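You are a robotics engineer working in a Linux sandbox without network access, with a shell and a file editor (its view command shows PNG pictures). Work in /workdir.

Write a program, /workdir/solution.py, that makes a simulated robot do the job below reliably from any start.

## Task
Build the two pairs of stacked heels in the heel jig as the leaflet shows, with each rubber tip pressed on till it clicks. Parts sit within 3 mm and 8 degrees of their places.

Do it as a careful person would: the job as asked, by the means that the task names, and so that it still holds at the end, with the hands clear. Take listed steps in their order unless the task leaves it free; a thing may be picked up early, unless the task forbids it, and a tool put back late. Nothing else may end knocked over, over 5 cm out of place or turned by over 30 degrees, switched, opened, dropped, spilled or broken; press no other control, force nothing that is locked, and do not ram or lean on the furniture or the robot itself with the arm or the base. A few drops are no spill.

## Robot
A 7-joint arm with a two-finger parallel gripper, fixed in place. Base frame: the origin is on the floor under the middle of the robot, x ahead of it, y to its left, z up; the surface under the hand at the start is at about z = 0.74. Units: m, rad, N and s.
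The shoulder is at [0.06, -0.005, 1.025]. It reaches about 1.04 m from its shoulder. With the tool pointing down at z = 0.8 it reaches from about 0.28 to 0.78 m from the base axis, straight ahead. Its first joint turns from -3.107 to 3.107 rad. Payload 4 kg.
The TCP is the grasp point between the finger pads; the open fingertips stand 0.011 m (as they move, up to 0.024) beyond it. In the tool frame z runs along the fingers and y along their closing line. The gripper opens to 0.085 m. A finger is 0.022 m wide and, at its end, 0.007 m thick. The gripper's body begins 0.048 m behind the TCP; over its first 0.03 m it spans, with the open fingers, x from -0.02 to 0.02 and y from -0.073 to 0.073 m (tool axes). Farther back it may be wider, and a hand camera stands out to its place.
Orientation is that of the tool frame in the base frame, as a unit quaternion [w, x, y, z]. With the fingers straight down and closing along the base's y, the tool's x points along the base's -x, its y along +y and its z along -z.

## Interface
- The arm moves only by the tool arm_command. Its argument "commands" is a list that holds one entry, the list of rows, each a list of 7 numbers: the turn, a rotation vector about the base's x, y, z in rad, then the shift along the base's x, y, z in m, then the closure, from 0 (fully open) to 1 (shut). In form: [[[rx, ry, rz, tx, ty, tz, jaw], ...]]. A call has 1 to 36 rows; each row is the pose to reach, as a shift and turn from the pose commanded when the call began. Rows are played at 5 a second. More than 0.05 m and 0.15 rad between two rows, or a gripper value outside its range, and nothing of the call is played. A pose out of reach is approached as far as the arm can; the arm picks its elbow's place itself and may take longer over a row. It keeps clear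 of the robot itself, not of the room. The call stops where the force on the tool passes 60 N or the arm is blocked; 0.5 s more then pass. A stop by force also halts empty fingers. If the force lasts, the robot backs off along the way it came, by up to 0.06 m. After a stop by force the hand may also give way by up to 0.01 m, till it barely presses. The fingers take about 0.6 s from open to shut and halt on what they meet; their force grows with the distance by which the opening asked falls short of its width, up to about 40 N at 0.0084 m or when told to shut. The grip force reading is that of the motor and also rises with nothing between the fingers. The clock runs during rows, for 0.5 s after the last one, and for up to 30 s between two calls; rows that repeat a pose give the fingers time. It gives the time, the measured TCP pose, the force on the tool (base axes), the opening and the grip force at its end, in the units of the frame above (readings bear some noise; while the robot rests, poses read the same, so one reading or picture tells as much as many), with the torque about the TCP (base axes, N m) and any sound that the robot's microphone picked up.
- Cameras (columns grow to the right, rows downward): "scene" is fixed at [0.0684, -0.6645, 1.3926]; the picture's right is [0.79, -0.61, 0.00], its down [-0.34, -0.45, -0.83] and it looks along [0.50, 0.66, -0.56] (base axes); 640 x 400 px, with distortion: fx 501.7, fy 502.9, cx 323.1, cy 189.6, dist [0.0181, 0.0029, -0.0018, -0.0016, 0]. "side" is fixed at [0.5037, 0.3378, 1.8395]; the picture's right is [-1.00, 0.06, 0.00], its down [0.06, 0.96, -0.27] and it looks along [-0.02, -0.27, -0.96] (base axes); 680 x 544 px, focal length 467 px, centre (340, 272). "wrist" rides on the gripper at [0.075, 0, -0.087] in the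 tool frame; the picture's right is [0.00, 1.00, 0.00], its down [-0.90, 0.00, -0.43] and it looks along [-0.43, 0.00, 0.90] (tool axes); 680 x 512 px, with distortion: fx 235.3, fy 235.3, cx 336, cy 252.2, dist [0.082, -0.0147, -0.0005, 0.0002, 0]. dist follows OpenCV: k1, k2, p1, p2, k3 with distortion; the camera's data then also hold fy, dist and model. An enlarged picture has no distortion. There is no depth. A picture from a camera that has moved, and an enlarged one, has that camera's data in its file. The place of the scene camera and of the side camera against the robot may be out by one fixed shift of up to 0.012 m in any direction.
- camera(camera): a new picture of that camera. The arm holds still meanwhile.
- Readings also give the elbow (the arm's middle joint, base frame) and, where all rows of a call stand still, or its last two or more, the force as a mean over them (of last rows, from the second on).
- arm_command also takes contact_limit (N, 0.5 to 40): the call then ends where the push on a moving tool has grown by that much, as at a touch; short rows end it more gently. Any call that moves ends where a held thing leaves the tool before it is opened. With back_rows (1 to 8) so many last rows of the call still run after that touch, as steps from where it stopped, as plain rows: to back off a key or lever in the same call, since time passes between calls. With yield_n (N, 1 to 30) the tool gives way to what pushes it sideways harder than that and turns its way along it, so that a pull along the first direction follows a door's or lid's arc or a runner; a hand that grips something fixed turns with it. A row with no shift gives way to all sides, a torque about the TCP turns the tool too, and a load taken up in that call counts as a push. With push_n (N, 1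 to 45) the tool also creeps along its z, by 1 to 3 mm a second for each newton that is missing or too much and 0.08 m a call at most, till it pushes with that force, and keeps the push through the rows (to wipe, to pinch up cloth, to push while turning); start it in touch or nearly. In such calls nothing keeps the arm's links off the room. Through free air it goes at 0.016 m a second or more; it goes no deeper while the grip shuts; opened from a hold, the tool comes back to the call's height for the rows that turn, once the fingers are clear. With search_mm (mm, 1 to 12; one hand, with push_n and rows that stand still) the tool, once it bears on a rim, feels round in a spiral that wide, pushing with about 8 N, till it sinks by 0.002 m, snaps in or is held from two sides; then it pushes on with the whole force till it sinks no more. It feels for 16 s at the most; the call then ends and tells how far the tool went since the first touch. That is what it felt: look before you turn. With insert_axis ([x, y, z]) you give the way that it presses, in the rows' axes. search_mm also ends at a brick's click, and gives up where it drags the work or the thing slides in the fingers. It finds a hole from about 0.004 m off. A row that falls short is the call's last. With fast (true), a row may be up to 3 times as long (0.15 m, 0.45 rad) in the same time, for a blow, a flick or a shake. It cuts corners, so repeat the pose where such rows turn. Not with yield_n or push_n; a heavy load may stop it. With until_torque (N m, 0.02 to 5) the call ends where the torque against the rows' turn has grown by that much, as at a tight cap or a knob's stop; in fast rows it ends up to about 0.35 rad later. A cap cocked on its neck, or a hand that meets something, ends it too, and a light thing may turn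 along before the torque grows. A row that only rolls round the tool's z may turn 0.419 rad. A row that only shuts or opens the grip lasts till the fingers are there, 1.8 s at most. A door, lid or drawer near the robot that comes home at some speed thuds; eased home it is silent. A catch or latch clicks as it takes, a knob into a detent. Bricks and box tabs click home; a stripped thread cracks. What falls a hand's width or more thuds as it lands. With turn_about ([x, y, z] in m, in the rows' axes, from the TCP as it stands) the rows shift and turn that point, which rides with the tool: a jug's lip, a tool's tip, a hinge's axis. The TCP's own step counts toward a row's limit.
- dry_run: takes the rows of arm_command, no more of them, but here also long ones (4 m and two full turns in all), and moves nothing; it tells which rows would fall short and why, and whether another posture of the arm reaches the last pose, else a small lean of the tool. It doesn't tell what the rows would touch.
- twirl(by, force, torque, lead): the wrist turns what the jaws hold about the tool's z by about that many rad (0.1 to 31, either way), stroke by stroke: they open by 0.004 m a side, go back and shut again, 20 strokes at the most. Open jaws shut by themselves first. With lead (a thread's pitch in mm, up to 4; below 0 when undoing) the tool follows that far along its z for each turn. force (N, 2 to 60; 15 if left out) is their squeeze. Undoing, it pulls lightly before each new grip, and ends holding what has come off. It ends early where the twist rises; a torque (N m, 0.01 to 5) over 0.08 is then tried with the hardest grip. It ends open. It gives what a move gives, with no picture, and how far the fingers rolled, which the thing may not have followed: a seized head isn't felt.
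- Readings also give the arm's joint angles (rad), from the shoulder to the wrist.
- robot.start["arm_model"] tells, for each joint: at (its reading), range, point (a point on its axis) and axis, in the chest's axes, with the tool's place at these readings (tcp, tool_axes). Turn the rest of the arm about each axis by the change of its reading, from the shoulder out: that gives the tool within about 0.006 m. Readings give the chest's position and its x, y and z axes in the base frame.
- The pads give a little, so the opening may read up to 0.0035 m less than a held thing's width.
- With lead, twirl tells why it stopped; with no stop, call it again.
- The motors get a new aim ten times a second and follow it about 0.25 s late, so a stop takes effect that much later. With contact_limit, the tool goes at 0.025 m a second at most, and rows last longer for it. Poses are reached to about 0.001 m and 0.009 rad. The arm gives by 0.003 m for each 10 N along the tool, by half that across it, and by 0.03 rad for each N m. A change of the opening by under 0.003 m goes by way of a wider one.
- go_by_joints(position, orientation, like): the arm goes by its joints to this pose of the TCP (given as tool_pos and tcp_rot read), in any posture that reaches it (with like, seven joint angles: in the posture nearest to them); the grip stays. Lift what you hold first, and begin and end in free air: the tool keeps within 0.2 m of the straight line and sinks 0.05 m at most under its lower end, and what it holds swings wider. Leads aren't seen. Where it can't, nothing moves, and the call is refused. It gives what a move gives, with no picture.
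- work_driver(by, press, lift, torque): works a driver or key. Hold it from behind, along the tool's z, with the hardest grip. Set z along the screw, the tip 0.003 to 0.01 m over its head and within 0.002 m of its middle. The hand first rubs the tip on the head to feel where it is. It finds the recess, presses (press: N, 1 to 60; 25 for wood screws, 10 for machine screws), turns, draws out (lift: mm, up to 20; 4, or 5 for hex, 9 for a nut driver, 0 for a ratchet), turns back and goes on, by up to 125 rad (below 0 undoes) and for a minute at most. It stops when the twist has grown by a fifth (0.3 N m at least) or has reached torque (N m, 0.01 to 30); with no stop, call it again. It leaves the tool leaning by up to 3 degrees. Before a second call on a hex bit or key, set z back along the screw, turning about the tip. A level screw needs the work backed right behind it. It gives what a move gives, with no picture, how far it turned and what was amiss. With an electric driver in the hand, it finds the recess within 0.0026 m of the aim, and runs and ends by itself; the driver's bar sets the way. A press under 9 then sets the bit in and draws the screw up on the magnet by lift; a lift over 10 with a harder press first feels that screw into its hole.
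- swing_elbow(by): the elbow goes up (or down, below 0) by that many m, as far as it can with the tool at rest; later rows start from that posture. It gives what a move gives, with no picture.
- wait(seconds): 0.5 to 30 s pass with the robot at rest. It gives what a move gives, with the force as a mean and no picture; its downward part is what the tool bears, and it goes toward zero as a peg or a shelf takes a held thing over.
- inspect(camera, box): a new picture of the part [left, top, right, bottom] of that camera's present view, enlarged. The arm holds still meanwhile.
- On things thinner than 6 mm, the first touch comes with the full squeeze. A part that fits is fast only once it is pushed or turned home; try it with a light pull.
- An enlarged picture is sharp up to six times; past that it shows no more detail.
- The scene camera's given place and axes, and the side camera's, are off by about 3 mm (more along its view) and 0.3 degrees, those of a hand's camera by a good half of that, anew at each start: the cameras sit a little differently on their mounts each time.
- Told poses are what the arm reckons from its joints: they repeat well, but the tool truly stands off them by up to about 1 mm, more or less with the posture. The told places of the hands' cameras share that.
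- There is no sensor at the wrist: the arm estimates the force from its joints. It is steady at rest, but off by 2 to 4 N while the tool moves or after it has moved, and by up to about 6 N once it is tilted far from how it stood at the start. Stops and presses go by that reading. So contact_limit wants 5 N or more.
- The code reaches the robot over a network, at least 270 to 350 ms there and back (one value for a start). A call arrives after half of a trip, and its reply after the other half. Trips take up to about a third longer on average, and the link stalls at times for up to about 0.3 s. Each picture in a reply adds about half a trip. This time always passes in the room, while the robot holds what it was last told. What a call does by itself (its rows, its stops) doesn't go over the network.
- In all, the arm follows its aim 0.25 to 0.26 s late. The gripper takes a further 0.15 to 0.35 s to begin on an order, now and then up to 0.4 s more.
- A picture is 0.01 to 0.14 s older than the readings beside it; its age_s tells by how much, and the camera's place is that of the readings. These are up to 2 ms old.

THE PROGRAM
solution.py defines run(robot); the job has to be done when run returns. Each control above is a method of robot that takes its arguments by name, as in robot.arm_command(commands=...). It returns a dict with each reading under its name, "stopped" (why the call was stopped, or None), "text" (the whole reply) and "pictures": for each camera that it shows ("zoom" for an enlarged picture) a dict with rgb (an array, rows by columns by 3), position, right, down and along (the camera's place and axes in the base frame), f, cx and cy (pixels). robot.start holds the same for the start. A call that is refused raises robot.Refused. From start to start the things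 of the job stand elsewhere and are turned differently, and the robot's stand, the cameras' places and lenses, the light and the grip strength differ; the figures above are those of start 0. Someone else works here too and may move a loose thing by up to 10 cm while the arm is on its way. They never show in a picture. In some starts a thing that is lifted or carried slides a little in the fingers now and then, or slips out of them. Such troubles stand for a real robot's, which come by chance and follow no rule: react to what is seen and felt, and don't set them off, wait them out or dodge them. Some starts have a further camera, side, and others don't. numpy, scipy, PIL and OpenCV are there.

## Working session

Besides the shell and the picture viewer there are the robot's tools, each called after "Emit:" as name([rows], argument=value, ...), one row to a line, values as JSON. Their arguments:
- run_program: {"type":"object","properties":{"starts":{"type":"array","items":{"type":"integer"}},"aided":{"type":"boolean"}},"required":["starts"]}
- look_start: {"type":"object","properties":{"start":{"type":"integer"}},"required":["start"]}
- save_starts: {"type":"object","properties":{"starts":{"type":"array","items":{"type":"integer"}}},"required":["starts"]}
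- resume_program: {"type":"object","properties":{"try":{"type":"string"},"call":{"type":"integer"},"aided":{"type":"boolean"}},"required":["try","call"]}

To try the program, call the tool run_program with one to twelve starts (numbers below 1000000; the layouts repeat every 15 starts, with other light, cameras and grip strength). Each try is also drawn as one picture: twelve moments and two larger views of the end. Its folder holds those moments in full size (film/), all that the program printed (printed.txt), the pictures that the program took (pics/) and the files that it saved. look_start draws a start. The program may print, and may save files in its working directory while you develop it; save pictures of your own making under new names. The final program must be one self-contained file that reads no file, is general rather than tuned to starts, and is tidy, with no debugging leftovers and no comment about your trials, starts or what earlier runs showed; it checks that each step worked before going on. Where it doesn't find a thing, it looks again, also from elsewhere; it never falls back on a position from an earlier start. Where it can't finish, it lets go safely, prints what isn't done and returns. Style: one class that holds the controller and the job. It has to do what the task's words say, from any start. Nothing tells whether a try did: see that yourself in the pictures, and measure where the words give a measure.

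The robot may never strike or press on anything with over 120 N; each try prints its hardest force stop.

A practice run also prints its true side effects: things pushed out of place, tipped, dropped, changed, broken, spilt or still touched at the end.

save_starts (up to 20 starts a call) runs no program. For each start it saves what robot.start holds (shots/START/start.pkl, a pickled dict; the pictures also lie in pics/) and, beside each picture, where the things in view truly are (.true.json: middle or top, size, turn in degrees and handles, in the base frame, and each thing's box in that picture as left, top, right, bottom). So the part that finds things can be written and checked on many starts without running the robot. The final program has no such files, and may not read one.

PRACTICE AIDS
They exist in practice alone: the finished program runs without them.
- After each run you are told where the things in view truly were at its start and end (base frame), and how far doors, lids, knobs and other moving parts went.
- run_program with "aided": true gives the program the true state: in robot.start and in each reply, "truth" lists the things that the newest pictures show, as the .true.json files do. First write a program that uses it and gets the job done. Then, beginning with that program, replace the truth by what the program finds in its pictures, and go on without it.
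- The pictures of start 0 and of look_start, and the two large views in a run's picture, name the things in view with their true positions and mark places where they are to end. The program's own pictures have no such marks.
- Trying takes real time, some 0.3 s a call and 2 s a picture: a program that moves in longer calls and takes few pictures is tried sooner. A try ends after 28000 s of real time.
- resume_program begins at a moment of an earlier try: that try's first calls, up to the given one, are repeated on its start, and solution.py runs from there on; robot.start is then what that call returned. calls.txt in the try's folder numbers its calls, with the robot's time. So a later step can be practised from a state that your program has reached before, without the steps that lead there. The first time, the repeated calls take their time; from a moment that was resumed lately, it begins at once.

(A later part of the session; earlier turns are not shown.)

```bash
cd /workdir && wc -l src/main.py src/dev.py && sed -n 1,420p src/main.py
```

```text
 1187 src/main.py
  125 src/dev.py
 1312 total
"""Builds the two pairs of stacked heels in the heel jig, step by step as the leaflet shows.

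Everything is found with the wrist camera, by laying edge models of the parts, the jig and the
leaflet over its pictures. A thing's frame is a record of axes and origin. A tool pose is
[x, y, z, yaw, lean about tool x, lean about tool y], where yaw is the direction of the camera side.
"""
from collections import Counter
from itertools import islice
from types import SimpleNamespace as Record

import cv2
import numpy as np
from scipy import ndimage
from scipy.spatial.transform import Rotation

MM = 0.001
UP = np.array([0.0, 0.0, 1.0])
RISE = np.array([0.0, 0.0, 1.0, 0.0, 0.0, 0.0])
DOWNWARD = np.diag([1.0, -1.0, -1.0])
TABLE_HEIGHT = 0.74
OVERLOOK = np.array([0.46, 0.0, 1.1])   # a place for the hand that is higher than all on the table
FULL_OPENING = 0.0852
PICTURE_SIZE = np.array([680, 512])
LEAN_LIMITS = (-0.8, 1.35)   # of the hand close over the table; below 0 the camera goes down
MOST_SETBACKS = 12


# ---------------------------------------------------------------- geometry

def changed(record, **values):
    return Record(**{**vars(record), **values})


def turn(vector):
    return Rotation.from_rotvec(vector).as_matrix()


def spin(angle):
    return turn(np.multiply.outer(angle, UP))


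def unit(v):
    return v / np.maximum(np.linalg.norm(v, axis=-1, keepdims=True), 1e-12)


def wrap(angle):
    return (angle + np.pi) % (2 * np.pi) - np.pi


def heading(axes):
    return np.arctan2(axes[1, 0], axes[0, 0])


def grid(*ranges):
    return np.stack(np.meshgrid(*ranges, indexing="ij"), -1).reshape(-1, len(ranges))


def span(half, step):
    return np.arange(-round(half / step), round(half / step) + 1) * step


def placed(thing, points):
    """Points of a thing's own frame, in the frame that it stands in."""
    return points @ thing.axes.T + thing.origin


def local(thing, points):
    return (points - thing.origin) @ thing.axes


def tool_frame(pose):
    return Record(axes=spin(pose[3]) @ DOWNWARD @ turn([pose[4], pose[5], 0]), origin=pose[:3])


def tool_pose(axes, origin, near):
    """The pose of a tool frame, with its yaw within half a turn of near."""
    _, _, z, w = Rotation.from_matrix(DOWNWARD @ axes).as_quat()
    yaw = near + wrap(-2 * np.arctan2(z, w) - near)
    return np.r_[origin, yaw, Rotation.from_matrix((spin(yaw) @ DOWNWARD).T @ axes).as_rotvec()[:2]]


def trace(poses, step):
    """The way through poses, cut into steps short enough for one row each."""
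    way = []
    for a, b in zip(poses, poses[1:]):
        d = b - a
        count = int(np.ceil(max(np.linalg.norm(d[:3]) / step, np.linalg.norm(d[3:]) / 0.13, 0.5)))
        way += [a + d * k / count for k in range(1, count + 1)]
    return way


def finger_reach(opening):
    """How far the fingertips stand beyond the TCP; they swing on a link of 57.5 mm."""
    return np.sqrt(0.0575 ** 2 - (opening / 2 - 0.0057) ** 2) - 0.0332


def hand_boxes(opening):
    """Low and high corners of boxes round the hand (tool frame). The first six are the fingers."""
    tip, h = finger_reach(opening), opening / 2
    finger = [(0.011, h, h + 0.008, tip - 0.008, tip), (0.012, h, h + 0.014, tip - 0.04, tip - 0.007),
              (0.02, max(h - 0.02, 0), h + 0.033, tip - 0.07, tip - 0.038)]
    boxes = [((-x, s * a, low), (x, s * b, high)) for s in (-1, 1) for x, a, b, low, high in finger]
    boxes += [((-0.02, -0.072, -0.105), (0.02, 0.072, tip - 0.065)), ((-0.04, -0.045, -0.2), (0.04, 0.045, -0.065)),
              ((-0.055, -0.02, -0.14), (0, 0.02, -0.075)), ((0, -0.022, -0.13), (0.1, 0.022, -0.08)),
              ((0, -0.045, -0.2), (0.08, 0.045, -0.135)), ((-0.05, -0.05, -0.36), (0.05, 0.05, -0.2))]
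    return np.sort(boxes, axis=1)


def corners(boxes):
    return np.where(grid(*[[False, True]] * 3), boxes[:, None, 1], boxes[:, None, 0])


# ---------------------------------------------------------------- the things of the job

def d_outline(half, flat, rear, z, corner=4.0):
    """Points and anticlockwise tangents round a D whose flat side faces +y. Sizes are in mm."""
    side = np.linspace(rear + half, flat - corner, 7)
    arc = np.linspace(np.pi, 2 * np.pi, 21)[1:-1]
    points = ([(half, y) for y in side] + [(x, flat) for x in np.linspace(1, -1, 12) * (half - corner)]
              + [(-half, y) for y in side[::-1]] + [(half * np.cos(a), rear + half + half * np.sin(a)) for a in arc])
    tangents = [(0, 1)] * 7 + [(-1, 0)] * 12 + [(0, -1)] * 7 + [(-np.sin(a), np.cos(a)) for a in arc]
    return np.c_[points, np.full(len(points), z)] * MM, np.c_[tangents, np.zeros(len(points))]


def part_form(name, foot, top, height, above=(), below=(), pins=(), grip=1.7):
    """A part in its own frame, whose origin is on the underside between the pins or holes. Sizes are in mm.

    above and below are (x, y, tangent) along the marks on its two faces, darker to their left;
    grip is the fingertips' height on the part.
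    """
    low, tangents = d_outline(*foot, 0)
    high, _ = d_outline(*top, height - 0.3)
    marks = np.reshape([(x * MM, y * MM, height * MM, *along, 0) for x, y, along in above]
                       + [(x * MM, -y * MM, 0, along[0], -along[1], 0) for x, y, along in below], (-1, 6))
    centre = np.array([0, (foot[1] + foot[2]) / 2, height / 2]) * MM
    return Record(name=name, foot=low, top=high, walls=np.cross(tangents, high - low), marks=marks[:, :3],
                  edges=np.r_[low, high, marks[:, :3]], tangents=np.r_[tangents, tangents, marks[:, 3:]],
                  signs=np.r_[np.zeros(2 * len(low)), np.ones(len(marks))], height=height * MM, grip=grip * MM,
                  body=np.r_[low, (low + high) / 2, high, high * [0.5, 0.5, 1], np.reshape(pins, (-1, 3)) * MM],
                  centre=centre, inside=centre + 0.78 * (np.r_[low[::2], high[1::2]] - centre))


HOLES = [(x + 2.96 * np.cos(a), 2.96 * np.sin(a), (-np.sin(a), np.cos(a)))
         for x in (-10, 10) for a in np.arange(12) * np.pi / 6]
TREAD = ([(x, 13.7 - 7.02 * rib + 1.6 * s, (s, 0)) for rib in range(5) for s in (-1, 1) for x in (-8, 8)]
         + [(s * half, 13.7 - 7.02 * rib, (0, -s)) for rib, half in enumerate((17, 17, 17, 15)) for s in (-1, 1)])
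CORE = part_form("core", (27, 24, -32), (23.5, 22, -27), 32, pins=grid([-12, 12], [-2, 2], [40, 48, 55]), grip=16)
LOWER = part_form("lift", (23.5, 22, -27), (22.26, 20.95, -25.6), 9, HOLES, HOLES)
UPPER = part_form("lift", (22.5, 21.4, -25.6), (21.4, 20.6, -23.9), 9, HOLES, HOLES)
TIP = part_form("tip", (21.5, 20.9, -24.2), (20.7, 20.3, -23), 9, TREAD, HOLES)

# The leaflet's steps, with the colours for the pockets from left to right.
STEPS = [("red", "red", "black", "black"), ("cream", "cream", "orange", "orange"),
         ("brown", "brown", "grey", "grey"), ("rubber",) * 4]
FORMS = dict(red=CORE, black=CORE, cream=LOWER, orange=LOWER, brown=UPPER, grey=UPPER, rubber=TIP)
# Red, green and blue, as shares of the table's.
COLOURS = dict(red=(0.57, 0.24, 0.28), black=(0.27, 0.27, 0.29), cream=(0.97, 0.9, 0.78), orange=(0.87, 0.57, 0.35),
               brown=(0.46, 0.33, 0.27), grey=(0.69, 0.7, 0.71), rubber=(0.26, 0.27, 0.28),
               table=(0.92, 0.92, 0.92), jig=(0.33, 0.42, 0.4))

# The jig's frame lies on the table under its middle, with y toward the leaflet.
PLATE = np.array([[-179, -44, 0], [179, 36, 12]]) * MM
POCKETS = grid(np.linspace(-1.5, 1.5, 4) * 84.2, [0], [12]) * MM
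RIM, RIM_ALONG = d_outline(32.14, 29.12, -37.12, 7.2, corner=9)
RIM_POINTS, RIM_TANGENTS = (POCKETS[:, None] + RIM).reshape(-1, 3), np.tile(RIM_ALONG, (4, 1))
JIG_BODY = np.r_[RIM_POINTS, grid(np.linspace(*PLATE[:, 0], 73), np.linspace(*PLATE[:, 1], 9), [0.005, 0.012])]

# The leaflet's frame lies on the table under the middle of its lower edge. It leans back.
SHEET = np.array([[1, 0, 0], [0, np.sin(np.radians(18)), np.cos(np.radians(18))]])
SHEET_BODY = np.r_[grid(span(0.21, 0.01), np.linspace(0, 0.297, 31)) @ SHEET,
                   [p for p in grid([-0.21, 0.21], np.arange(0, 0.19, 0.01), np.arange(0, 0.29, 0.01))
                    if abs(p[1] - 0.092) < 0.092 * (1 - p[2] / 0.283)]]
PRINTED_LINES = [(grid(span(0.19, 0.01), [0.0075, 0.136, 0.265]), SHEET[0]),
                 (grid([-0.202, -0.101, 0.202], np.arange(0.015, 0.26, 0.008)), SHEET[1]),
                 (grid([0.0, 0.101], np.arange(0.14, 0.26, 0.008)), SHEET[1]),
                 (grid([0.051], np.arange(0.015, 0.13, 0.008)), SHEET[1])]


def body(part):
    return placed(part, part.form.body)


def centre(part):
    return placed(part, part.form.centre)


def name(part):
    return f"{part.colour} {part.form.name}"


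def turned_over(part):
    return changed(part, axes=part.axes * [-1, 1, -1], origin=placed(part, part.form.height * UP))


def same(a, b, distance=0.006):
    return (a.colour == b.colour and np.linalg.norm(a.origin - b.origin) < distance
            and np.linalg.norm(a.axes - b.axes) < 0.25)


def showing(form, eye):
    """Which edge points of a part show from eye (in its frame). Of two edges close together only the outer counts."""
    eye = eye[..., None, :]
    wall = (form.walls * unit(eye - form.foot)).sum(-1)
    far, near, above = wall > 0, (wall <= 0) | (wall > 2 * MM), eye[..., 2] > form.centre[2]
    return np.concatenate([np.where(above, far, near), np.where(above, near, far), above == (form.marks[:, 2] > 0)], -1)


# ---------------------------------------------------------------- pictures

def make_view(picture, mount, distance):
    """A picture with its camera and two maps of the doubled edge direction, whose length is near 1 on an edge."""
    u, _, vt = np.linalg.svd([picture["right"], picture["down"], picture["along"]])
    log = np.log(picture["rgb"].astype(np.float32) + 12)
    free = np.zeros(log.shape[:2], np.float32)
    free[4:-4, 4:-4] = 1
    blur = max(0.6 * MM * picture["f"] / distance, 1.0)
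    image = cv2.GaussianBlur(log, (0, 0), blur)
    gx, gy = (cv2.Sobel(image, cv2.CV_32F, *d, scale=np.hypot(blur, 0.8) * 0.31) for d in ((1, 0), (0, 1)))
    xx, yy, xy = (gx * gx).sum(2), (gy * gy).sum(2), (gx * gy).sum(2)
    sharp = np.dstack([xx - yy, 2 * xy]) * (free / (xx + yy + 0.022))[..., None]
    return mounted(Record(told=(np.array(picture["position"]), u @ vt), focal=picture["f"], free=free,
                          middle=np.array([picture["cx"], picture["cy"]]), scale=picture["f"] / distance,
                          image=cv2.GaussianBlur(log, (0, 0), 1.0), sharp=sharp,
                          soft=cv2.GaussianBlur(sharp, (0, 0), 1.5 * blur)), mount)


def mounted(view, mount):
    """The view with the camera shifted and turned on its mount."""
    eye, axes = view.told
    return changed(view, eye=eye + mount[:3] @ axes, axes=turn(mount[3:]).T @ axes)


def project(view, points):
    v = (points - view.eye) @ view.axes.T
    return v[..., :2] / np.maximum(v[..., 2:], 0.005) * view.focal + view.middle


def without(view, bodies):
    """The view with what these convex bodies cover marked as hidden."""
    free = view.free.copy()
    for points in bodies:
        cv2.fillConvexPoly(free, cv2.convexHull(project(view, points).clip(-9999, 9999).astype(np.int32)), 0)
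    return changed(view, free=free, sharp=view.sharp * free[..., None], soft=view.soft * free[..., None])


def sample(image, pixels):
    rows = pixels.reshape(-1, pixels.shape[-2], 2).astype(np.float32)
    return cv2.remap(image, rows, None, cv2.INTER_LINEAR).reshape(pixels.shape[:-1] + image.shape[2:])


def shown(view, points):
    return sample(view.free, project(view, points)) > 0.5


def normals(view, points, tangents):
    """Pixels of edge points, and their outward normals in the picture."""
    pixels = project(view, points)
    along = unit(project(view, points + 1e-4 * tangents) - pixels)
    return pixels, along[..., ::-1] * [-1, 1]


def agreement(edges, pixels, normal):
    values = sample(edges, pixels)
    return values[..., 0] * (normal[..., 0] ** 2 - normal[..., 1] ** 2) + values[..., 1] * 2 * normal.prod(-1)


def nearest_edges(image, pixels, normal, sign, reach):
    """Offset (px) and strength of the edge along each normal. A sign of 1 asks for a darker inside."""
    steps = np.arange(-np.ceil(reach) - 1, np.ceil(reach) + 1.1, 0.5)
    line = pixels[:, None] + steps[:, None] * normal[:, None]
    profile = sum(sample(image, line + k * normal[:, None, ::-1] * [1, -1]) for k in (-1.5, 0, 1.5)) / 3
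    slope = profile[:, 2:] - profile[:, :-2]
    size = np.linalg.norm(slope, axis=2) * (slope.sum(2) * sign[:, None] >= 0)
    before, here, after, steps = size[:, :-2], size[:, 1:-1], size[:, 2:], steps[2:-2]
    peaks = np.where((here >= before) & (here >= after), here, 0)
    best = np.arange(len(pixels)), np.argmax(peaks * np.exp(-(steps / reach) ** 2), 1)
    shift = (before - after)[best] / np.minimum((before + after - 2 * here)[best], -1e-9) / 4
    return steps[best[1]] + np.clip(shift, -0.5, 0.5), peaks[best]


def fit_edges(model, start, spread, reaches):
    """Adjusts parameters till model(x), a list of (view, points, tangents, signs), lies on the pictures' edges.

    spread is how far each may stray from start; reaches are the search distances of the rounds, in mm.
    Gives the parameters and the share of the points in view that lie on an edge.
    """
    def misses(x):
        pixels = np.concatenate([project(view, points) for view, points, _, _ in model(x)])
        return ((pixels - found[:, :2]) * found[:, 2:4]).sum(1)

    x, spread = np.array(start, float), np.array(spread)
    for reach in reaches:
        found = []
        for view, points, tangents, sign in model(x):
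            limit = max(reach * MM * view.focal / np.median(abs((points - view.eye) @ view.axes[2])), 1.5)
            pixels, normal = normals(view, points, tangents)
            offset, size = nearest_edges(view.image, pixels, normal, sign, limit)
            found.append(np.c_[pixels + offset[:, None] * normal, normal / max(limit / 4, 0.5),
                               size ** 2 / (size ** 2 + 0.03 ** 2), shown(view, points)])
        found = np.concatenate(found)
        weight, miss, step = found[:, 4] * found[:, 5], misses(x), np.zeros(len(x))
        slopes = np.array([(misses(x + d) - miss) * 1e3 for d in np.diag(spread) * 1e-3])
        for _ in range(5):
            weighted = slopes * weight / (1 + (miss + step @ slopes) ** 2)
            step = -np.linalg.solve(weighted @ slopes.T + np.eye(len(x)), weighted @ miss + (x - start) / spread)
        x += step * spread
    return x, (weight * (abs(misses(x)) < 2)).sum() / max(found[:, 5].sum(), 1)


# ---------------------------------------------------------------- finding parts

def part_edges(view, part, which=None):
    """Points, tangents and signs of a part's edges: those that show in the view, or the chosen ones."""
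    form = part.form
    which = showing(form, local(part, view.eye)) if which is None else which
    return placed(part, form.edges[which]), form.tangents[which] @ part.axes.T, form.signs[which]


def match(view, part):
    """How well the part's edges agree with the picture, up to 1."""
    points, tangents, _ = part_edges(view, part)
    scores = agreement(view.sharp, *normals(view, points, tangents))
    return scores.sum() / max(shown(view, points).sum(), 0.8 * len(points))


def search(view, edges, form, centres, attitudes):
    """The part that suits a map of edges best among all these places and attitudes."""
    best, mean = Record(score=-np.inf), centres.mean(0)
    for axes in attitudes:
        part = Record(form=form, axes=axes, origin=mean - axes @ form.centre)
        points, tangents, _ = part_edges(view, part)
        _, normal = normals(view, points, tangents)
        scores = agreement(edges, project(view, (centres - mean)[:, None] + points), normal).mean(1)
        if scores.max() > best.score:
            best = changed(part, origin=part.origin + centres[scores.argmax()] - mean, score=scores.max())
    return best


def settle(views, part, spread, reaches=(2, 1.5, 1, 1, 0.7)):
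    """The part fitted closely to the pictures. spread: shifts along and turns about its own axes."""
    def moved(x):
        return changed(part, axes=part.axes @ turn(x[3:]), origin=placed(part, x[:3]))

    def model(x):
        return [(view, *part_edges(view, moved(x), which)) for view, which in zip(views, chosen)]

    chosen = [showing(part.form, local(part, view.eye)) for view in views]
    x, share = fit_edges(model, np.zeros(6), np.maximum(spread, 1e-6), reaches)
    return changed(moved(x), share=share, score=np.mean([match(view, moved(x)) for view in views]))


def round_spots(view, z):
    """Places at height z that are ringed by edges at about a part's radius."""
    step = 2 * MM
    rough = grid(np.arange(0.1, 1.1, 0.02), span(0.9, 0.02), [z])
    rough = rough[shown(view, rough)]
    if len(rough) < 2:
        return np.zeros((0, 3))
    xs, ys = (np.arange(rough[:, i].min() - 0.03, rough[:, i].max() + 0.03, step) for i in (0, 1))
    points = grid(xs, ys, [z]).reshape(len(xs), len(ys), 3)
    ring = (grid(span(0.03, step), span(0.03, step)) @ [1, 1j]).reshape(31, 31)
    total = 0
    for angle in np.arange(8) * np.pi / 8:
        strength = np.maximum(agreement(view.sharp, *normals(view, points, spin(angle)[:, 1])), 0) ** 2
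        sector = np.exp(-((abs(ring) - 0.024) / 0.005) ** 4) * (abs(wrap(2 * (np.angle(ring) - angle))) <= np.pi / 8)
        total = total + np.sqrt(np.maximum(cv2.filter2D(strength, -1, sector / sector.sum()), 0)) / 8
    total = cv2.GaussianBlur(total, (0, 0), 1.5)
    return points[(total >= cv2.dilate(total, np.ones((15, 15)))) & (total > 0.19) & shown(view, points)]


def lying_part(view, form, spot):
    """The best part of this form that lies flat on the table near spot."""
    places = spot + grid(span(0.016, 0.002), span(0.016, 0.002), [form.centre[2]])
    rough = search(view, view.soft, form, places, spin(np.arange(40) * np.pi / 20))
    places = centre(rough) + grid(span(0.0024, 0.0006), span(0.0024, 0.0006), [0])
    return search(view, view.sharp, form, places, spin(span(0.15, 0.03)) @ rough.axes)


def table_colour(view, points):
    """Log colour of the bare table: that of the brightest of these points."""
    colours = sample(view.image, project(view, points))[shown(view, points)]
    return np.median(colours[colours.min(1) >= np.percentile(colours.min(1), 60)], axis=0)


def colour_miss(tint, colour, shade=0.08):
    """How far a log colour against the table is from a named one, allowing for glare and, by weight, for shade."""
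    misses = tint[..., None, :] - np.log(np.add.outer([0, 0.1, 0.2], COLOURS[colour]))
    return np.linalg.norm(misses @ [[shade, 1, 0], [shade, -1, 1], [shade, 0, -1]], axis=-1).min(-1)


def colour_of(view, part):
    """The part's colour among those that its kind comes in, or None where too little of it shows."""
    inside = placed(part, part.form.inside)
    around = placed(part, np.r_[part.form.foot * 1.4, part.form.foot * 1.9])
    if shown(view, inside).mean() < 0.5 or shown(view, around).mean() < 0.2:
        return None
    tint = np.median(sample(view.image, project(view, inside))[shown(view, inside)], 0) - table_colour(view, around)
    miss, colour = min((colour_miss(tint, colour), colour) for colour in FORMS if FORMS[colour].name == part.form.name)
    return colour if miss < 0.35 else None


def alike(a, b):
    return np.allclose(COLOURS[a], COLOURS[b], atol=0.05)


def painted(view, colour, table, twins):
    """The view with a map of where it has this colour; what known twins of that colour cover counts for little."""
    tint = cv2.GaussianBlur(view.image, (0, 0), 0.7 * MM * view.scale) - table_colour(view, table)
    others = np.min([colour_miss(tint, other, 0.15) for other in COLOURS if not alike(colour, other)], axis=0)
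    paint = np.clip(0.5 + (np.minimum(others, 0.3) - colour_miss(tint, colour, 0.15)) / 0.08, 0, 1) * view.free
    return changed(view, paint=(paint * (0.3 + 0.7 * without(view, map(body, twins)).free)).astype(np.float32))


def painted_spots(views, around, reach):
    """The places above the table round a point where the most views show the colour."""
    step = 3 * MM
    axes = span(reach, step), span(reach, step), np.arange(0.003, 0.085, step)
    points = around + grid(*axes).reshape(-1, len(axes[2]), 3)
    votes = 1
    for view in views:
```

```bash
cd /workdir && sed -n 420,830p src/main.py
```

```text
    for view in views:
        edged = cv2.GaussianBlur(np.linalg.norm(view.soft, axis=2) ** 2 * view.paint, (0, 0), 0.014 * view.scale)
        votes = votes * (0.003 + sample(np.sqrt(edged) * cv2.GaussianBlur(view.paint, (0, 0), 0.01 * view.scale),
                                        project(view, points)))
    votes = votes.reshape([len(axis) for axis in axes])
    peaks = np.flatnonzero(votes == ndimage.maximum_filter(votes, 11))
    return points.reshape(-1, 3)[peaks[np.argsort(-votes.flat[peaks])[:5]]]


def fallen_part(views, form, spot, tilt, table, random):
    """The best part near spot that is tilted by about so much; a swarm of poses closes in on it."""
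    count, some = 1200, slice(None, None, 2)
    first, last = random.uniform(-np.pi, np.pi, (2, count))
    axes = spin(first) @ turn(np.outer(random.normal(tilt, 0.4, count), [1, 0, 0])) @ spin(last)
    centres = spot + random.normal(0, 0.007, (count, 3))
    for noise in np.geomspace(3.5, 0.4, 12) * MM:
        points, inside = ((p - form.centre) @ axes.transpose(0, 2, 1) for p in (form.edges[some], form.inside[some]))
        centres[:, 2] = np.maximum(centres[:, 2], table - points[..., 2].min(1))
        scores = 0
        for view in views:
            shows = showing(form, form.centre + ((view.eye - centres)[:, None] @ axes)[:, 0])[:, some]
            fits = agreement(cv2.GaussianBlur(view.sharp, (0, 0), noise * view.scale * 0.7),
                             *normals(view, centres[:, None] + points, form.tangents[some] @ axes.transpose(0, 2, 1)))
            paint = sample(view.paint, project(view, centres[:, None] + inside)).mean(1)
            scores = scores + ((fits * shows).sum(1) / shows.sum(1) + 0.03) * (paint + 0.1)
        best = np.argsort(-scores)[np.arange(count) // 12]
        part = Record(form=form, axes=axes[best[0]], origin=centres[best[0]] - axes[best[0]] @ form.centre)
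        axes = turn(random.normal(0, 40 * noise, (count, 3))) @ axes[best]
        centres = centres[best] + random.normal(0, 0.7 * noise, (count, 3))
    return part


def judged(views, part):
    """The part fitted freely to painted views, with its merit by edges and colour."""
    part = settle(views, part, [0.003] * 3 + [0.1] * 3)
    paint = np.mean([sample(view.paint, project(view, placed(part, part.form.inside))) for view in views])
    return changed(part, merit=part.score * paint ** 0.5)


# ---------------------------------------------------------------- finding the jig and the table

def green_plate(view, z):
    """Rough place and yaw of the jig's green plate on a table at height z."""
    step = 3 * MM
    xs, ys = np.arange(0.15, 1.1, step), span(0.6, step)
    points = grid(xs, ys, [z + PLATE[1, 2]]).reshape(len(xs), len(ys), 3)
    green = np.clip((sample(view.image, project(view, points)) @ [-0.5, 1, -0.5] - 0.09) / 0.06, 0, 1)
    window = grid(span(0.12, step), span(0.21, step), [0]).reshape(81, 141, 3)
    best = (-np.inf, None)
    for yaw in span(0.3, 0.02) - np.pi / 2:
        beyond = np.maximum(PLATE[0] - window @ spin(yaw), window @ spin(yaw) - PLATE[1])[..., :2].max(-1)
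        pattern = (beyond < 0) - 1.0 * ((beyond >= 0) & (beyond < 0.015))
        scores = cv2.filter2D(green * shown(view, points), -1, pattern, borderType=cv2.BORDER_CONSTANT)
        if scores.max() > best[0]:
            best = scores.max(), np.r_[points.reshape(-1, 3)[scores.argmax(), :2], z, yaw]
    return best[1]


def fit_rims(views, start, spread, reaches):
    """Fits the jig's place and yaw and the camera's mount (ten numbers) to the pockets' bright rims."""
    def model(x):
        axes = spin(x[3])
        return [(mounted(view, x[4:]), RIM_POINTS @ axes.T + x[:3], RIM_TANGENTS @ axes.T, -np.ones(len(RIM_POINTS)))
                for view in views]

    return fit_edges(model, start, np.maximum(spread, 1e-6), reaches)


def leaflet_behind(view, jig):
    """The leaflet's frame, from the lines printed on it, and how well they match."""
    points = np.concatenate([line @ SHEET for line, _ in PRINTED_LINES])
    tangents = np.concatenate([np.tile(along, (len(line), 1)) for line, along in PRINTED_LINES])
    origins = placed(jig, grid(span(0.13, 0.003), np.arange(0.04, 0.16, 0.003), [0]))
    best = Record(score=-np.inf)
    for axes in jig.axes @ spin(span(0.18, 0.015)):
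        _, normal = normals(view, points @ axes.T + origins.mean(0), tangents @ axes.T)
        scores = agreement(view.soft, project(view, origins[:, None] + points @ axes.T), normal).mean(1)
        if scores.max() > best.score:
            best = Record(axes=axes, origin=origins[scores.argmax()], score=scores.max())
    return best


def long_edge(views, jig, nearest, farthest):
    """Where the clearest edge along the table lies between two distances from the jig (its y)."""
    depths = np.arange(nearest, farthest, 0.001)
    along = np.r_[np.arange(-0.5, -0.27, 0.005), np.arange(0.27, 0.5, 0.005)]
    points = placed(jig, grid(depths, along, [0])[:, [1, 0, 2]]).reshape(len(depths), -1, 3)
    scores = sum(agreement(view.soft, *normals(view, points, jig.axes[:, 0])) for view in views)
    return depths[scores.mean(1).argmax()]


# ---------------------------------------------------------------- the controller and the job

class HeelBuilder:
    """Drives the arm and builds the heels. A RuntimeError means that the present attempt has to be given up."""

    def __init__(self, robot):
        self.robot = robot
        model = robot.start["arm_model"]
        joints = np.array(model["point"])
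        self.shoulder = joints[1] + robot.start["chest position"]
        self.arm_length = np.linalg.norm(joints[3] - joints[1]) + np.linalg.norm(joints[5] - joints[3])
        self.hand_length = np.linalg.norm(model["tcp"] - joints[5])
        self.random = np.random.default_rng(0)
        self.jaw = 0.0
        self.clicked = False
        self.note(robot.start)
        self.mount = np.zeros(6)
        camera = make_view(robot.start["pictures"]["wrist"], self.mount, 1)
        self.camera = changed(camera, eye=local(self.tool, camera.eye), axes=camera.axes @ self.tool.axes)
        self.jig = self.leaflet = None
        self.front = self.wall = None   # the table's two long edges, as y in the jig's frame
        self.loose = []
        self.stacks = [[] for _ in POCKETS]
        self.held = None                # in the tool's frame
        self.lost = None                # the part that is to be looked for, at the place where it was last known
        self.setbacks = 0               # since the last part was fitted

    # ------------------------------------------------------------ moving

    def note(self, reply):
        w, x, y, z = reply["tcp_rot"]
        self.tool = Record(axes=Rotation.from_quat([x, y, z, w]).as_matrix(), origin=np.array(reply["tool_pos"]))
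        self.roll = reply["joint angles"][6]
        self.pose = tool_pose(self.tool.axes, self.tool.origin, self.roll / 2 + self.bearing(self.tool.origin))
        self.opening = reply["grip_width"]
        self.clicked |= "snap" in str(reply.get("heard"))
        return reply

    def bearing(self, point):
        return np.arctan2(point[1] - self.shoulder[1], point[0] - self.shoulder[0])

    def play(self, way, **options):
        """Runs through the poses of way and tells why it was stopped, if it was."""
        base = self.tool
        for first in range(0, len(way), 23):
            frames = [tool_frame(pose) for pose in way[first:first + 23]]
            rows = [[*Rotation.from_matrix(frame.axes @ base.axes.T).as_rotvec().tolist(),
                     *(frame.origin - base.origin).tolist(), float(self.jaw)] for frame in frames]
            stopped = self.note(self.robot.arm_command(commands=[rows], **options))["stopped"]
            if self.held and (self.opening < self.held.width - 0.012 or "left the tool" in str(stopped)):
                self.lost, self.held = changed(self.in_hand(self.pose), fell=True), None
                raise RuntimeError(f"the {name(self.lost)} slipped out of the fingers")
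            if stopped:
                return stopped
            base = frames[-1]
        return None

    def move(self, *poses, step=0.035):
        """Moves through free air, pausing at each corner so as not to cut it."""
        way = []
        for a, b in zip([self.pose, *poses], poses):
            if not way or abs(b - a).max() > 0.002:
                way += trace([a, b], step) + [b]
        stopped = self.play(way)
        if stopped or np.linalg.norm(self.pose[:3] - poses[-1][:3]) > 0.02:
            raise RuntimeError(stopped or "the arm fell short of a pose")

    def feel(self, pose, limit):
        """Moves slowly toward pose and ends where the push has grown by limit."""
        return self.play(trace([self.pose, pose], 0.004), contact_limit=limit)

    def set_opening(self, opening):
        self.jaw = float(np.clip(1 - opening / FULL_OPENING, 0, 1))
        self.play([self.pose] * 3)

    def take_posture(self, point, yaw, tilt):
        """Goes to a high pose in the posture that has the elbow on top and the last joint near its middle."""
        x, y, z, w = Rotation.from_matrix(tool_frame(np.r_[point, yaw, 0, tilt]).axes).as_quat().tolist()
        like = np.array([-self.bearing(point), 0.15, 0, 1.6, 0, 1.4 - tilt, yaw - self.bearing(point)])
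        self.note(self.robot.go_by_joints(position=point.tolist(), orientation=[w, x, y, z], like=like.tolist()))

    def in_hand(self, pose):
        """The held part as it stands with the tool at pose."""
        frame = tool_frame(pose)
        return changed(self.held, axes=frame.axes @ self.held.axes, origin=placed(frame, self.held.origin))

    # ------------------------------------------------------------ keeping clear

    def reachable(self, pose, spare=0.02):
        wrist = pose[:3] - self.hand_length * tool_frame(pose).axes[:, 2]
        return (0.245 + spare < np.linalg.norm(wrist - self.shoulder) < self.arm_length - spare
                and abs(pose[3] - self.bearing(pose)) < 2.45 and np.hypot(*pose[:2]) > 0.31)

    def keeps_in_reach(self, way):
        """A way may begin outside the usual reach, but not leave it."""
        inside = [self.reachable(pose, 0.01) for pose in way]
        return inside == sorted(inside)

    def obstacles(self, leave_out=None):
        """Points on all that stands on the table, each with the room that it needs."""
        parts = [part for part in sum(self.stacks, self.loose) if part is not leave_out]
        small = np.concatenate([placed(self.jig, JIG_BODY), *map(body, parts)])
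        return np.r_[np.c_[small, np.zeros(len(small))],
                     np.c_[placed(self.leaflet, SHEET_BODY), np.full(len(SHEET_BODY), 0.007)]]

    def clearance(self, poses, opening, obstacles, load=None):
        """The least gap between the hand, with what it holds, and the obstacles and the wall; 0 if under the table."""
        boxes = hand_boxes(opening)
        outline, least = corners(boxes).reshape(-1, 3), 0.03
        if load:
            outline, boxes = np.r_[outline, body(load)], np.r_[boxes, [[body(load).min(0), body(load).max(0)]]]
        for pose in poses:
            frame = tool_frame(pose)
            hand = placed(frame, outline)
            near = obstacles[(abs(obstacles[:, :3] - obstacles[:, :3].clip(hand.min(0), hand.max(0))) < 0.04).all(1)]
            points = local(frame, near[:, :3])[:, None]
            gaps = np.linalg.norm(points - points.clip(boxes[:, 0], boxes[:, 1]), axis=2)
            _, back, height = local(self.jig, hand).T
            least = min(least, (gaps - near[:, 3:]).min(initial=1), self.wall - back.max())
            if least <= 0 or height.min() < 0:
                return 0
        return least

    def route(self, goal, opening):
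        """Corners of a clear way: up, back from the leaflet, across, in and down. None if there is none.

        A held part goes low and over as few things as it can, so that it comes to no harm should it slip.
        """
        obstacles, known = self.obstacles(), {}
        others = np.array([part.origin[:2] for part in self.loose] + [[0, 0]])

        def exits(pose, z):
            high = pose + RISE * max(z - pose[2], 0)
            ways = [[high, high]]
            for direction in (-self.jig.axes[:, 1], -spin(self.bearing(pose))[:, 0]):
                for distance in (0.04, 0.08, 0.11, 0.15, 0.2, 0.26):
                    ways.append([high, high + np.r_[distance * direction, 0, 0, 0]])
            return [way + [np.r_[way[1][:2], z, way[1][3:]]] for way in ways] if self.held else ways

        def cost(poses):
            way = np.array(poses)[:, :3]
            legs = np.linalg.norm(np.diff(way, axis=0), axis=1)
            if not self.held:
                return legs.sum() + way[:, 2].max()
            points = way[:-1] + np.linspace(0.03, 0.97, 16)[:, None, None] * np.diff(way, axis=0)
            x, y, z = local(self.jig, points).T
            over_part = np.linalg.norm(points[..., None, :2] - others, axis=-1).min(-1).T < 0.045
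            over_jig = (abs(x) < PLATE[1, 0] + 0.03) & (y > PLATE[0, 1] - 0.03)
            return legs @ (30 * z + 3 * over_part + 8 * over_jig + 20 * (y < self.front + 0.045)).mean(1)

        def clear(a, b):
            key = a.tobytes() + b.tobytes()
            if key not in known:
                way = trace([a, b], 0.015)
                known[key] = (self.keeps_in_reach([a] + way)
                              and self.clearance(way, opening, obstacles, self.held) > 0.004)
            return known[key]

        heights = np.array([115, 160, 210]) * MM
        if self.held:
            heights = self.pose[2] - body(self.in_hand(self.pose))[:, 2].min() + np.array([20, 42, 65, 90, 135]) * MM
        routes = [out + back[::-1] for z in self.jig.origin[2] + heights
                  for out in exits(self.pose, z) for back in exits(goal, z)]
        for poses in sorted(routes, key=cost):
            legs = sorted(zip(poses, poses[1:]), key=lambda leg: np.linalg.norm(leg[0] - leg[1]))
            if self.keeps_in_reach([self.pose, poses[0]]) and all(clear(a, b) for a, b in legs if (a != b).any()):
                return poses + [goal]
        return None

    def travel(self, goal, opening=None):
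        """Goes to goal by a clear way; an empty hand takes the given opening as it goes."""
        if not self.held and abs(self.pose[3] - self.bearing(self.pose) - self.roll) > 1.6:
            self.unwind()
        poses = self.route(goal, opening or self.opening)
        if poses is None:
            raise RuntimeError("there is no clear way for the hand")
        if opening:
            if poses[0][2] > self.pose[2] + 0.03:
                self.move(poses.pop(0))
            self.jaw = 1 - opening / FULL_OPENING
        self.move(*poses, step=0.03 if self.held else 0.04)

    def unwind(self):
        """Brings a wrist that has flipped over back into its usual posture, high above the table."""
        high = np.r_[OVERLOOK, np.clip(self.pose[3] - self.bearing(self.pose), -2.3, 2.3), 0, 0]
        self.play(trace([self.pose, *(self.route(high, self.opening) or [])], 0.04))
        if self.pose[2] > OVERLOOK[2] - 0.03:
            self.take_posture(OVERLOOK, 0, 0)

    # ------------------------------------------------------------ looking

    def picture(self, point, width):
        """A new picture of about this width round a point. The fingers are marked as hidden, except in view.whole."""
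        point = local(self.tool, point)
        distance = np.linalg.norm(point - self.camera.eye)
        half = PICTURE_SIZE / 2 * min(width * self.camera.focal / distance / PICTURE_SIZE[0], 1)
        middle = project(self.camera, point).clip(half, PICTURE_SIZE - half)
        reply = self.robot.inspect(camera="wrist", box=np.r_[middle - half, middle + half].round().astype(int).tolist())
        view = make_view(reply["pictures"]["zoom"], self.mount, distance)
        return changed(without(view, placed(self.tool, corners(hand_boxes(self.opening)[:6]))), whole=view)

    def look_at(self, point, width=0.55, side=0, distance=0.34):
        """A picture of a point from as high as the reach allows or from one side (1 or -1); None if out of reach."""
        obstacles = self.obstacles()
        for slant in np.radians([0, 6, 12, -12, 20, 28, 36, 45]):
            for yaw in self.bearing(point) + np.array([0, 0.5, -0.5]) - 0.25 * side:
                pose = np.r_[0, 0, 0, yaw, 0, slant + 0.1 * (side == 0)]
                eye = point + distance * spin(yaw) @ unit(np.array([-np.tan(slant), -0.55 * side, 1]))
                pose[:3] = eye - tool_frame(pose).axes @ self.camera.eye
                if (self.reachable(pose) and self.clearance([pose], self.opening, obstacles) > 0.015
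                        and self.route(pose, self.opening)):
                    self.travel(pose)
                    return self.picture(point, width)
        return None

    def find_jig(self):
        """Finds the jig and the leaflet from high up, looking from several places if need be."""
        for y, yaw, tilt in ((0, 0, 0.5), (0.12, 0, 0.4), (-0.12, 0, 0.4), (0, 0.5, 0.6), (0, -0.5, 0.6)):
            self.take_posture(OVERLOOK + [0, y, 0], yaw, tilt)
            view = self.picture(placed(self.tool, 0.35 * UP), np.inf)
            for z in TABLE_HEIGHT + np.array([0, 0.02, -0.02, 0.04, -0.04]):
                x, share = fit_rims([view], np.r_[green_plate(view, z), self.mount],
                                    [0.01, 0.01, 0.005, 0.05] + [0] * 6, (6, 4, 3, 2))
                if share > 0.62:
                    self.jig = Record(axes=spin(x[3]), origin=x[:3])
                    self.leaflet = leaflet_behind(view, self.jig)
                    if self.leaflet.score > 0.1:
                        self.wall = local(self.jig, self.leaflet.origin)[1] + 0.1
                        return
        raise RuntimeError("the jig and its leaflet were not found")

    def calibrate(self):
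        """Measures the jig and the camera's mount from both sides, and feels the height of a pocket's floor."""
        x, views = np.r_[self.jig.origin, heading(self.jig.axes), self.mount], []
        spread = np.array([0.01, 0.01, 0.003, 0.05] + [0.0015] * 3 + [0.003] * 3)
        for side in (1, -1):
            yaw = heading(self.jig.axes) + np.pi * (side < 0)
            for along, height in ((-0.11, 0.11), (-0.03, 0.14), (0.06, 0.12)):
                self.travel(np.r_[placed(self.jig, np.array([side * along, -0.01, height])), yaw, 0, 0])
                views.append(self.picture(placed(self.jig, np.array([side * (along + 0.055), 0, 0.02])), 0.25))
            x, share = fit_rims(views, np.r_[x[:4], self.mount], spread, (5, 4, 3, 2, 1, 1))
        floor = np.r_[spin(x[3]) @ POCKETS[1] + x[:3], yaw, 0, 0] + RISE * finger_reach(0.015)
        self.travel(floor + RISE * 0.06, 0.015)
        self.move(floor + RISE * 0.015)
        touched = self.feel(floor - RISE * 0.015, 5)
        x[2], spread[2] = self.pose[2] - finger_reach(self.opening) - POCKETS[1, 2], 0
        self.move(floor + RISE * 0.08)
        self.set_opening(FULL_OPENING)
        x, share = fit_rims(views, np.r_[x[:4], self.mount], spread * ([1] * 4 + [2] * 6), (5, 4, 3, 2, 1, 1, 0.7))
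        if not touched or share < 0.6:
            raise RuntimeError("the jig could not be measured")
        self.jig, self.mount = Record(axes=spin(x[3]), origin=x[:3]), x[4:]

    def on_table(self, points):
        """Whether points are over the table and beside the jig and the leaflet."""
        x, y, _ = local(self.jig, points).T
        across, back, _ = local(self.leaflet, points).T
        return ((self.front < y) & (y < self.wall) & (abs(x) < 0.75) & ((abs(across) > 0.21) | (back < 0))
                & ((abs(x) > PLATE[1, 0]) | (y < PLATE[0, 1]) | (y > PLATE[1, 1])))

    def table_points(self):
        points = placed(self.jig, grid(span(0.6, 0.015), np.arange(self.front + 0.005, self.wall, 0.015), [0]))
        return points[self.on_table(points)]

    def lies_flat(self, part):
        return part.axes[2, 2] > 0.997 and abs(part.origin[2] - self.jig.origin[2]) < 0.002

    def rested(self, part):
        """The part, made to touch the table if it nearly does, and evened out if it lies there on either face."""
        if body(part)[:, 2].min() > self.jig.origin[2] + 0.002:
            return part
        if abs(part.axes[2, 2]) > 0.997:
            part = changed(part, axes=spin(heading(part.axes)) @ (np.eye(3) if part.axes[2, 2] > 0 else DOWNWARD))
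        return changed(part, origin=part.origin + UP * (self.jig.origin[2] - body(part)[:, 2].min()))

    def scan(self, view):
        """Brings the list of parts that lie flat on the table up to date with a picture; gives those seen in it."""
        flat = [part for part in self.loose if self.lies_flat(part)]
        covers = [part for part in sum(self.stacks, self.loose) if not self.lies_flat(part)]
        view = without(view, [placed(self.leaflet, SHEET_BODY), *map(body, covers)])
        guesses, seen = [part for part in flat if shown(view, body(part)).mean() > 0.6], []
        spots = round_spots(view, self.jig.origin[2] + 0.01) - 0.01 * UP
        for spot in spots[self.on_table(spots)]:
            part = max((lying_part(view, form, spot) for form in (CORE, UPPER, TIP)), key=lambda part: part.score)
            if part.score > 0.35 and self.on_table(part.origin):
                guesses.append(part)
        for part in guesses:
            colour = colour_of(view, part)
            if colour:
                part = settle([view], changed(part, form=FORMS[colour], colour=colour), [0.003, 0.003, 0, 0, 0, 0.1])
                if part.score > (0.42 if any(same(part, other) for other in flat) else 0.55):
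                    seen.append(part)
        seen.sort(key=lambda part: part.score)
        self.loose = [part for part in self.loose if not shown(view, placed(part, part.form.body * 1.1)).all()]
        for part in seen:
            rest = [other for other in self.loose
                    if np.linalg.norm(other.origin - part.origin) > 0.035 or not self.lies_flat(other)]
            if len(rest) == len(self.loose) or shown(view, body(part)).mean() > 0.9:
                self.loose = rest + [part]
        return seen

    def survey(self, shift=0.0):
        """Looks over the whole table for loose parts; shift moves the points of view along it."""
        stations = [(-0.42, 0.06), (-0.3, -0.1), (0, -0.1), (0.3, -0.1), (0.42, 0.06)]
        if local(self.jig, self.pose[:3])[0] > 0:
            stations.reverse()
        views = list(filter(None, (self.look_at(placed(self.jig, np.array([x + shift, y, 0]))) for x, y in stations)))
        if self.front is None:
            self.front = long_edge(views, self.jig, -0.4, -0.1)
            self.wall = long_edge(views, self.jig, 0.12, 0.4) - 0.008
        for view in views:
            self.scan(view)

    def missing(self):
        """The colours of the parts that are neither in the jig nor known to lie about."""
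        return list(Counter(sum(STEPS, ())) - Counter(part.colour for part in sum(self.stacks, self.loose)))

    def best_fallen(self, views, colour, spots):
        """The part of this colour, in any attitude and not known before, that suits the views best. Or None."""
        known = sum(self.stacks, self.loose)
```

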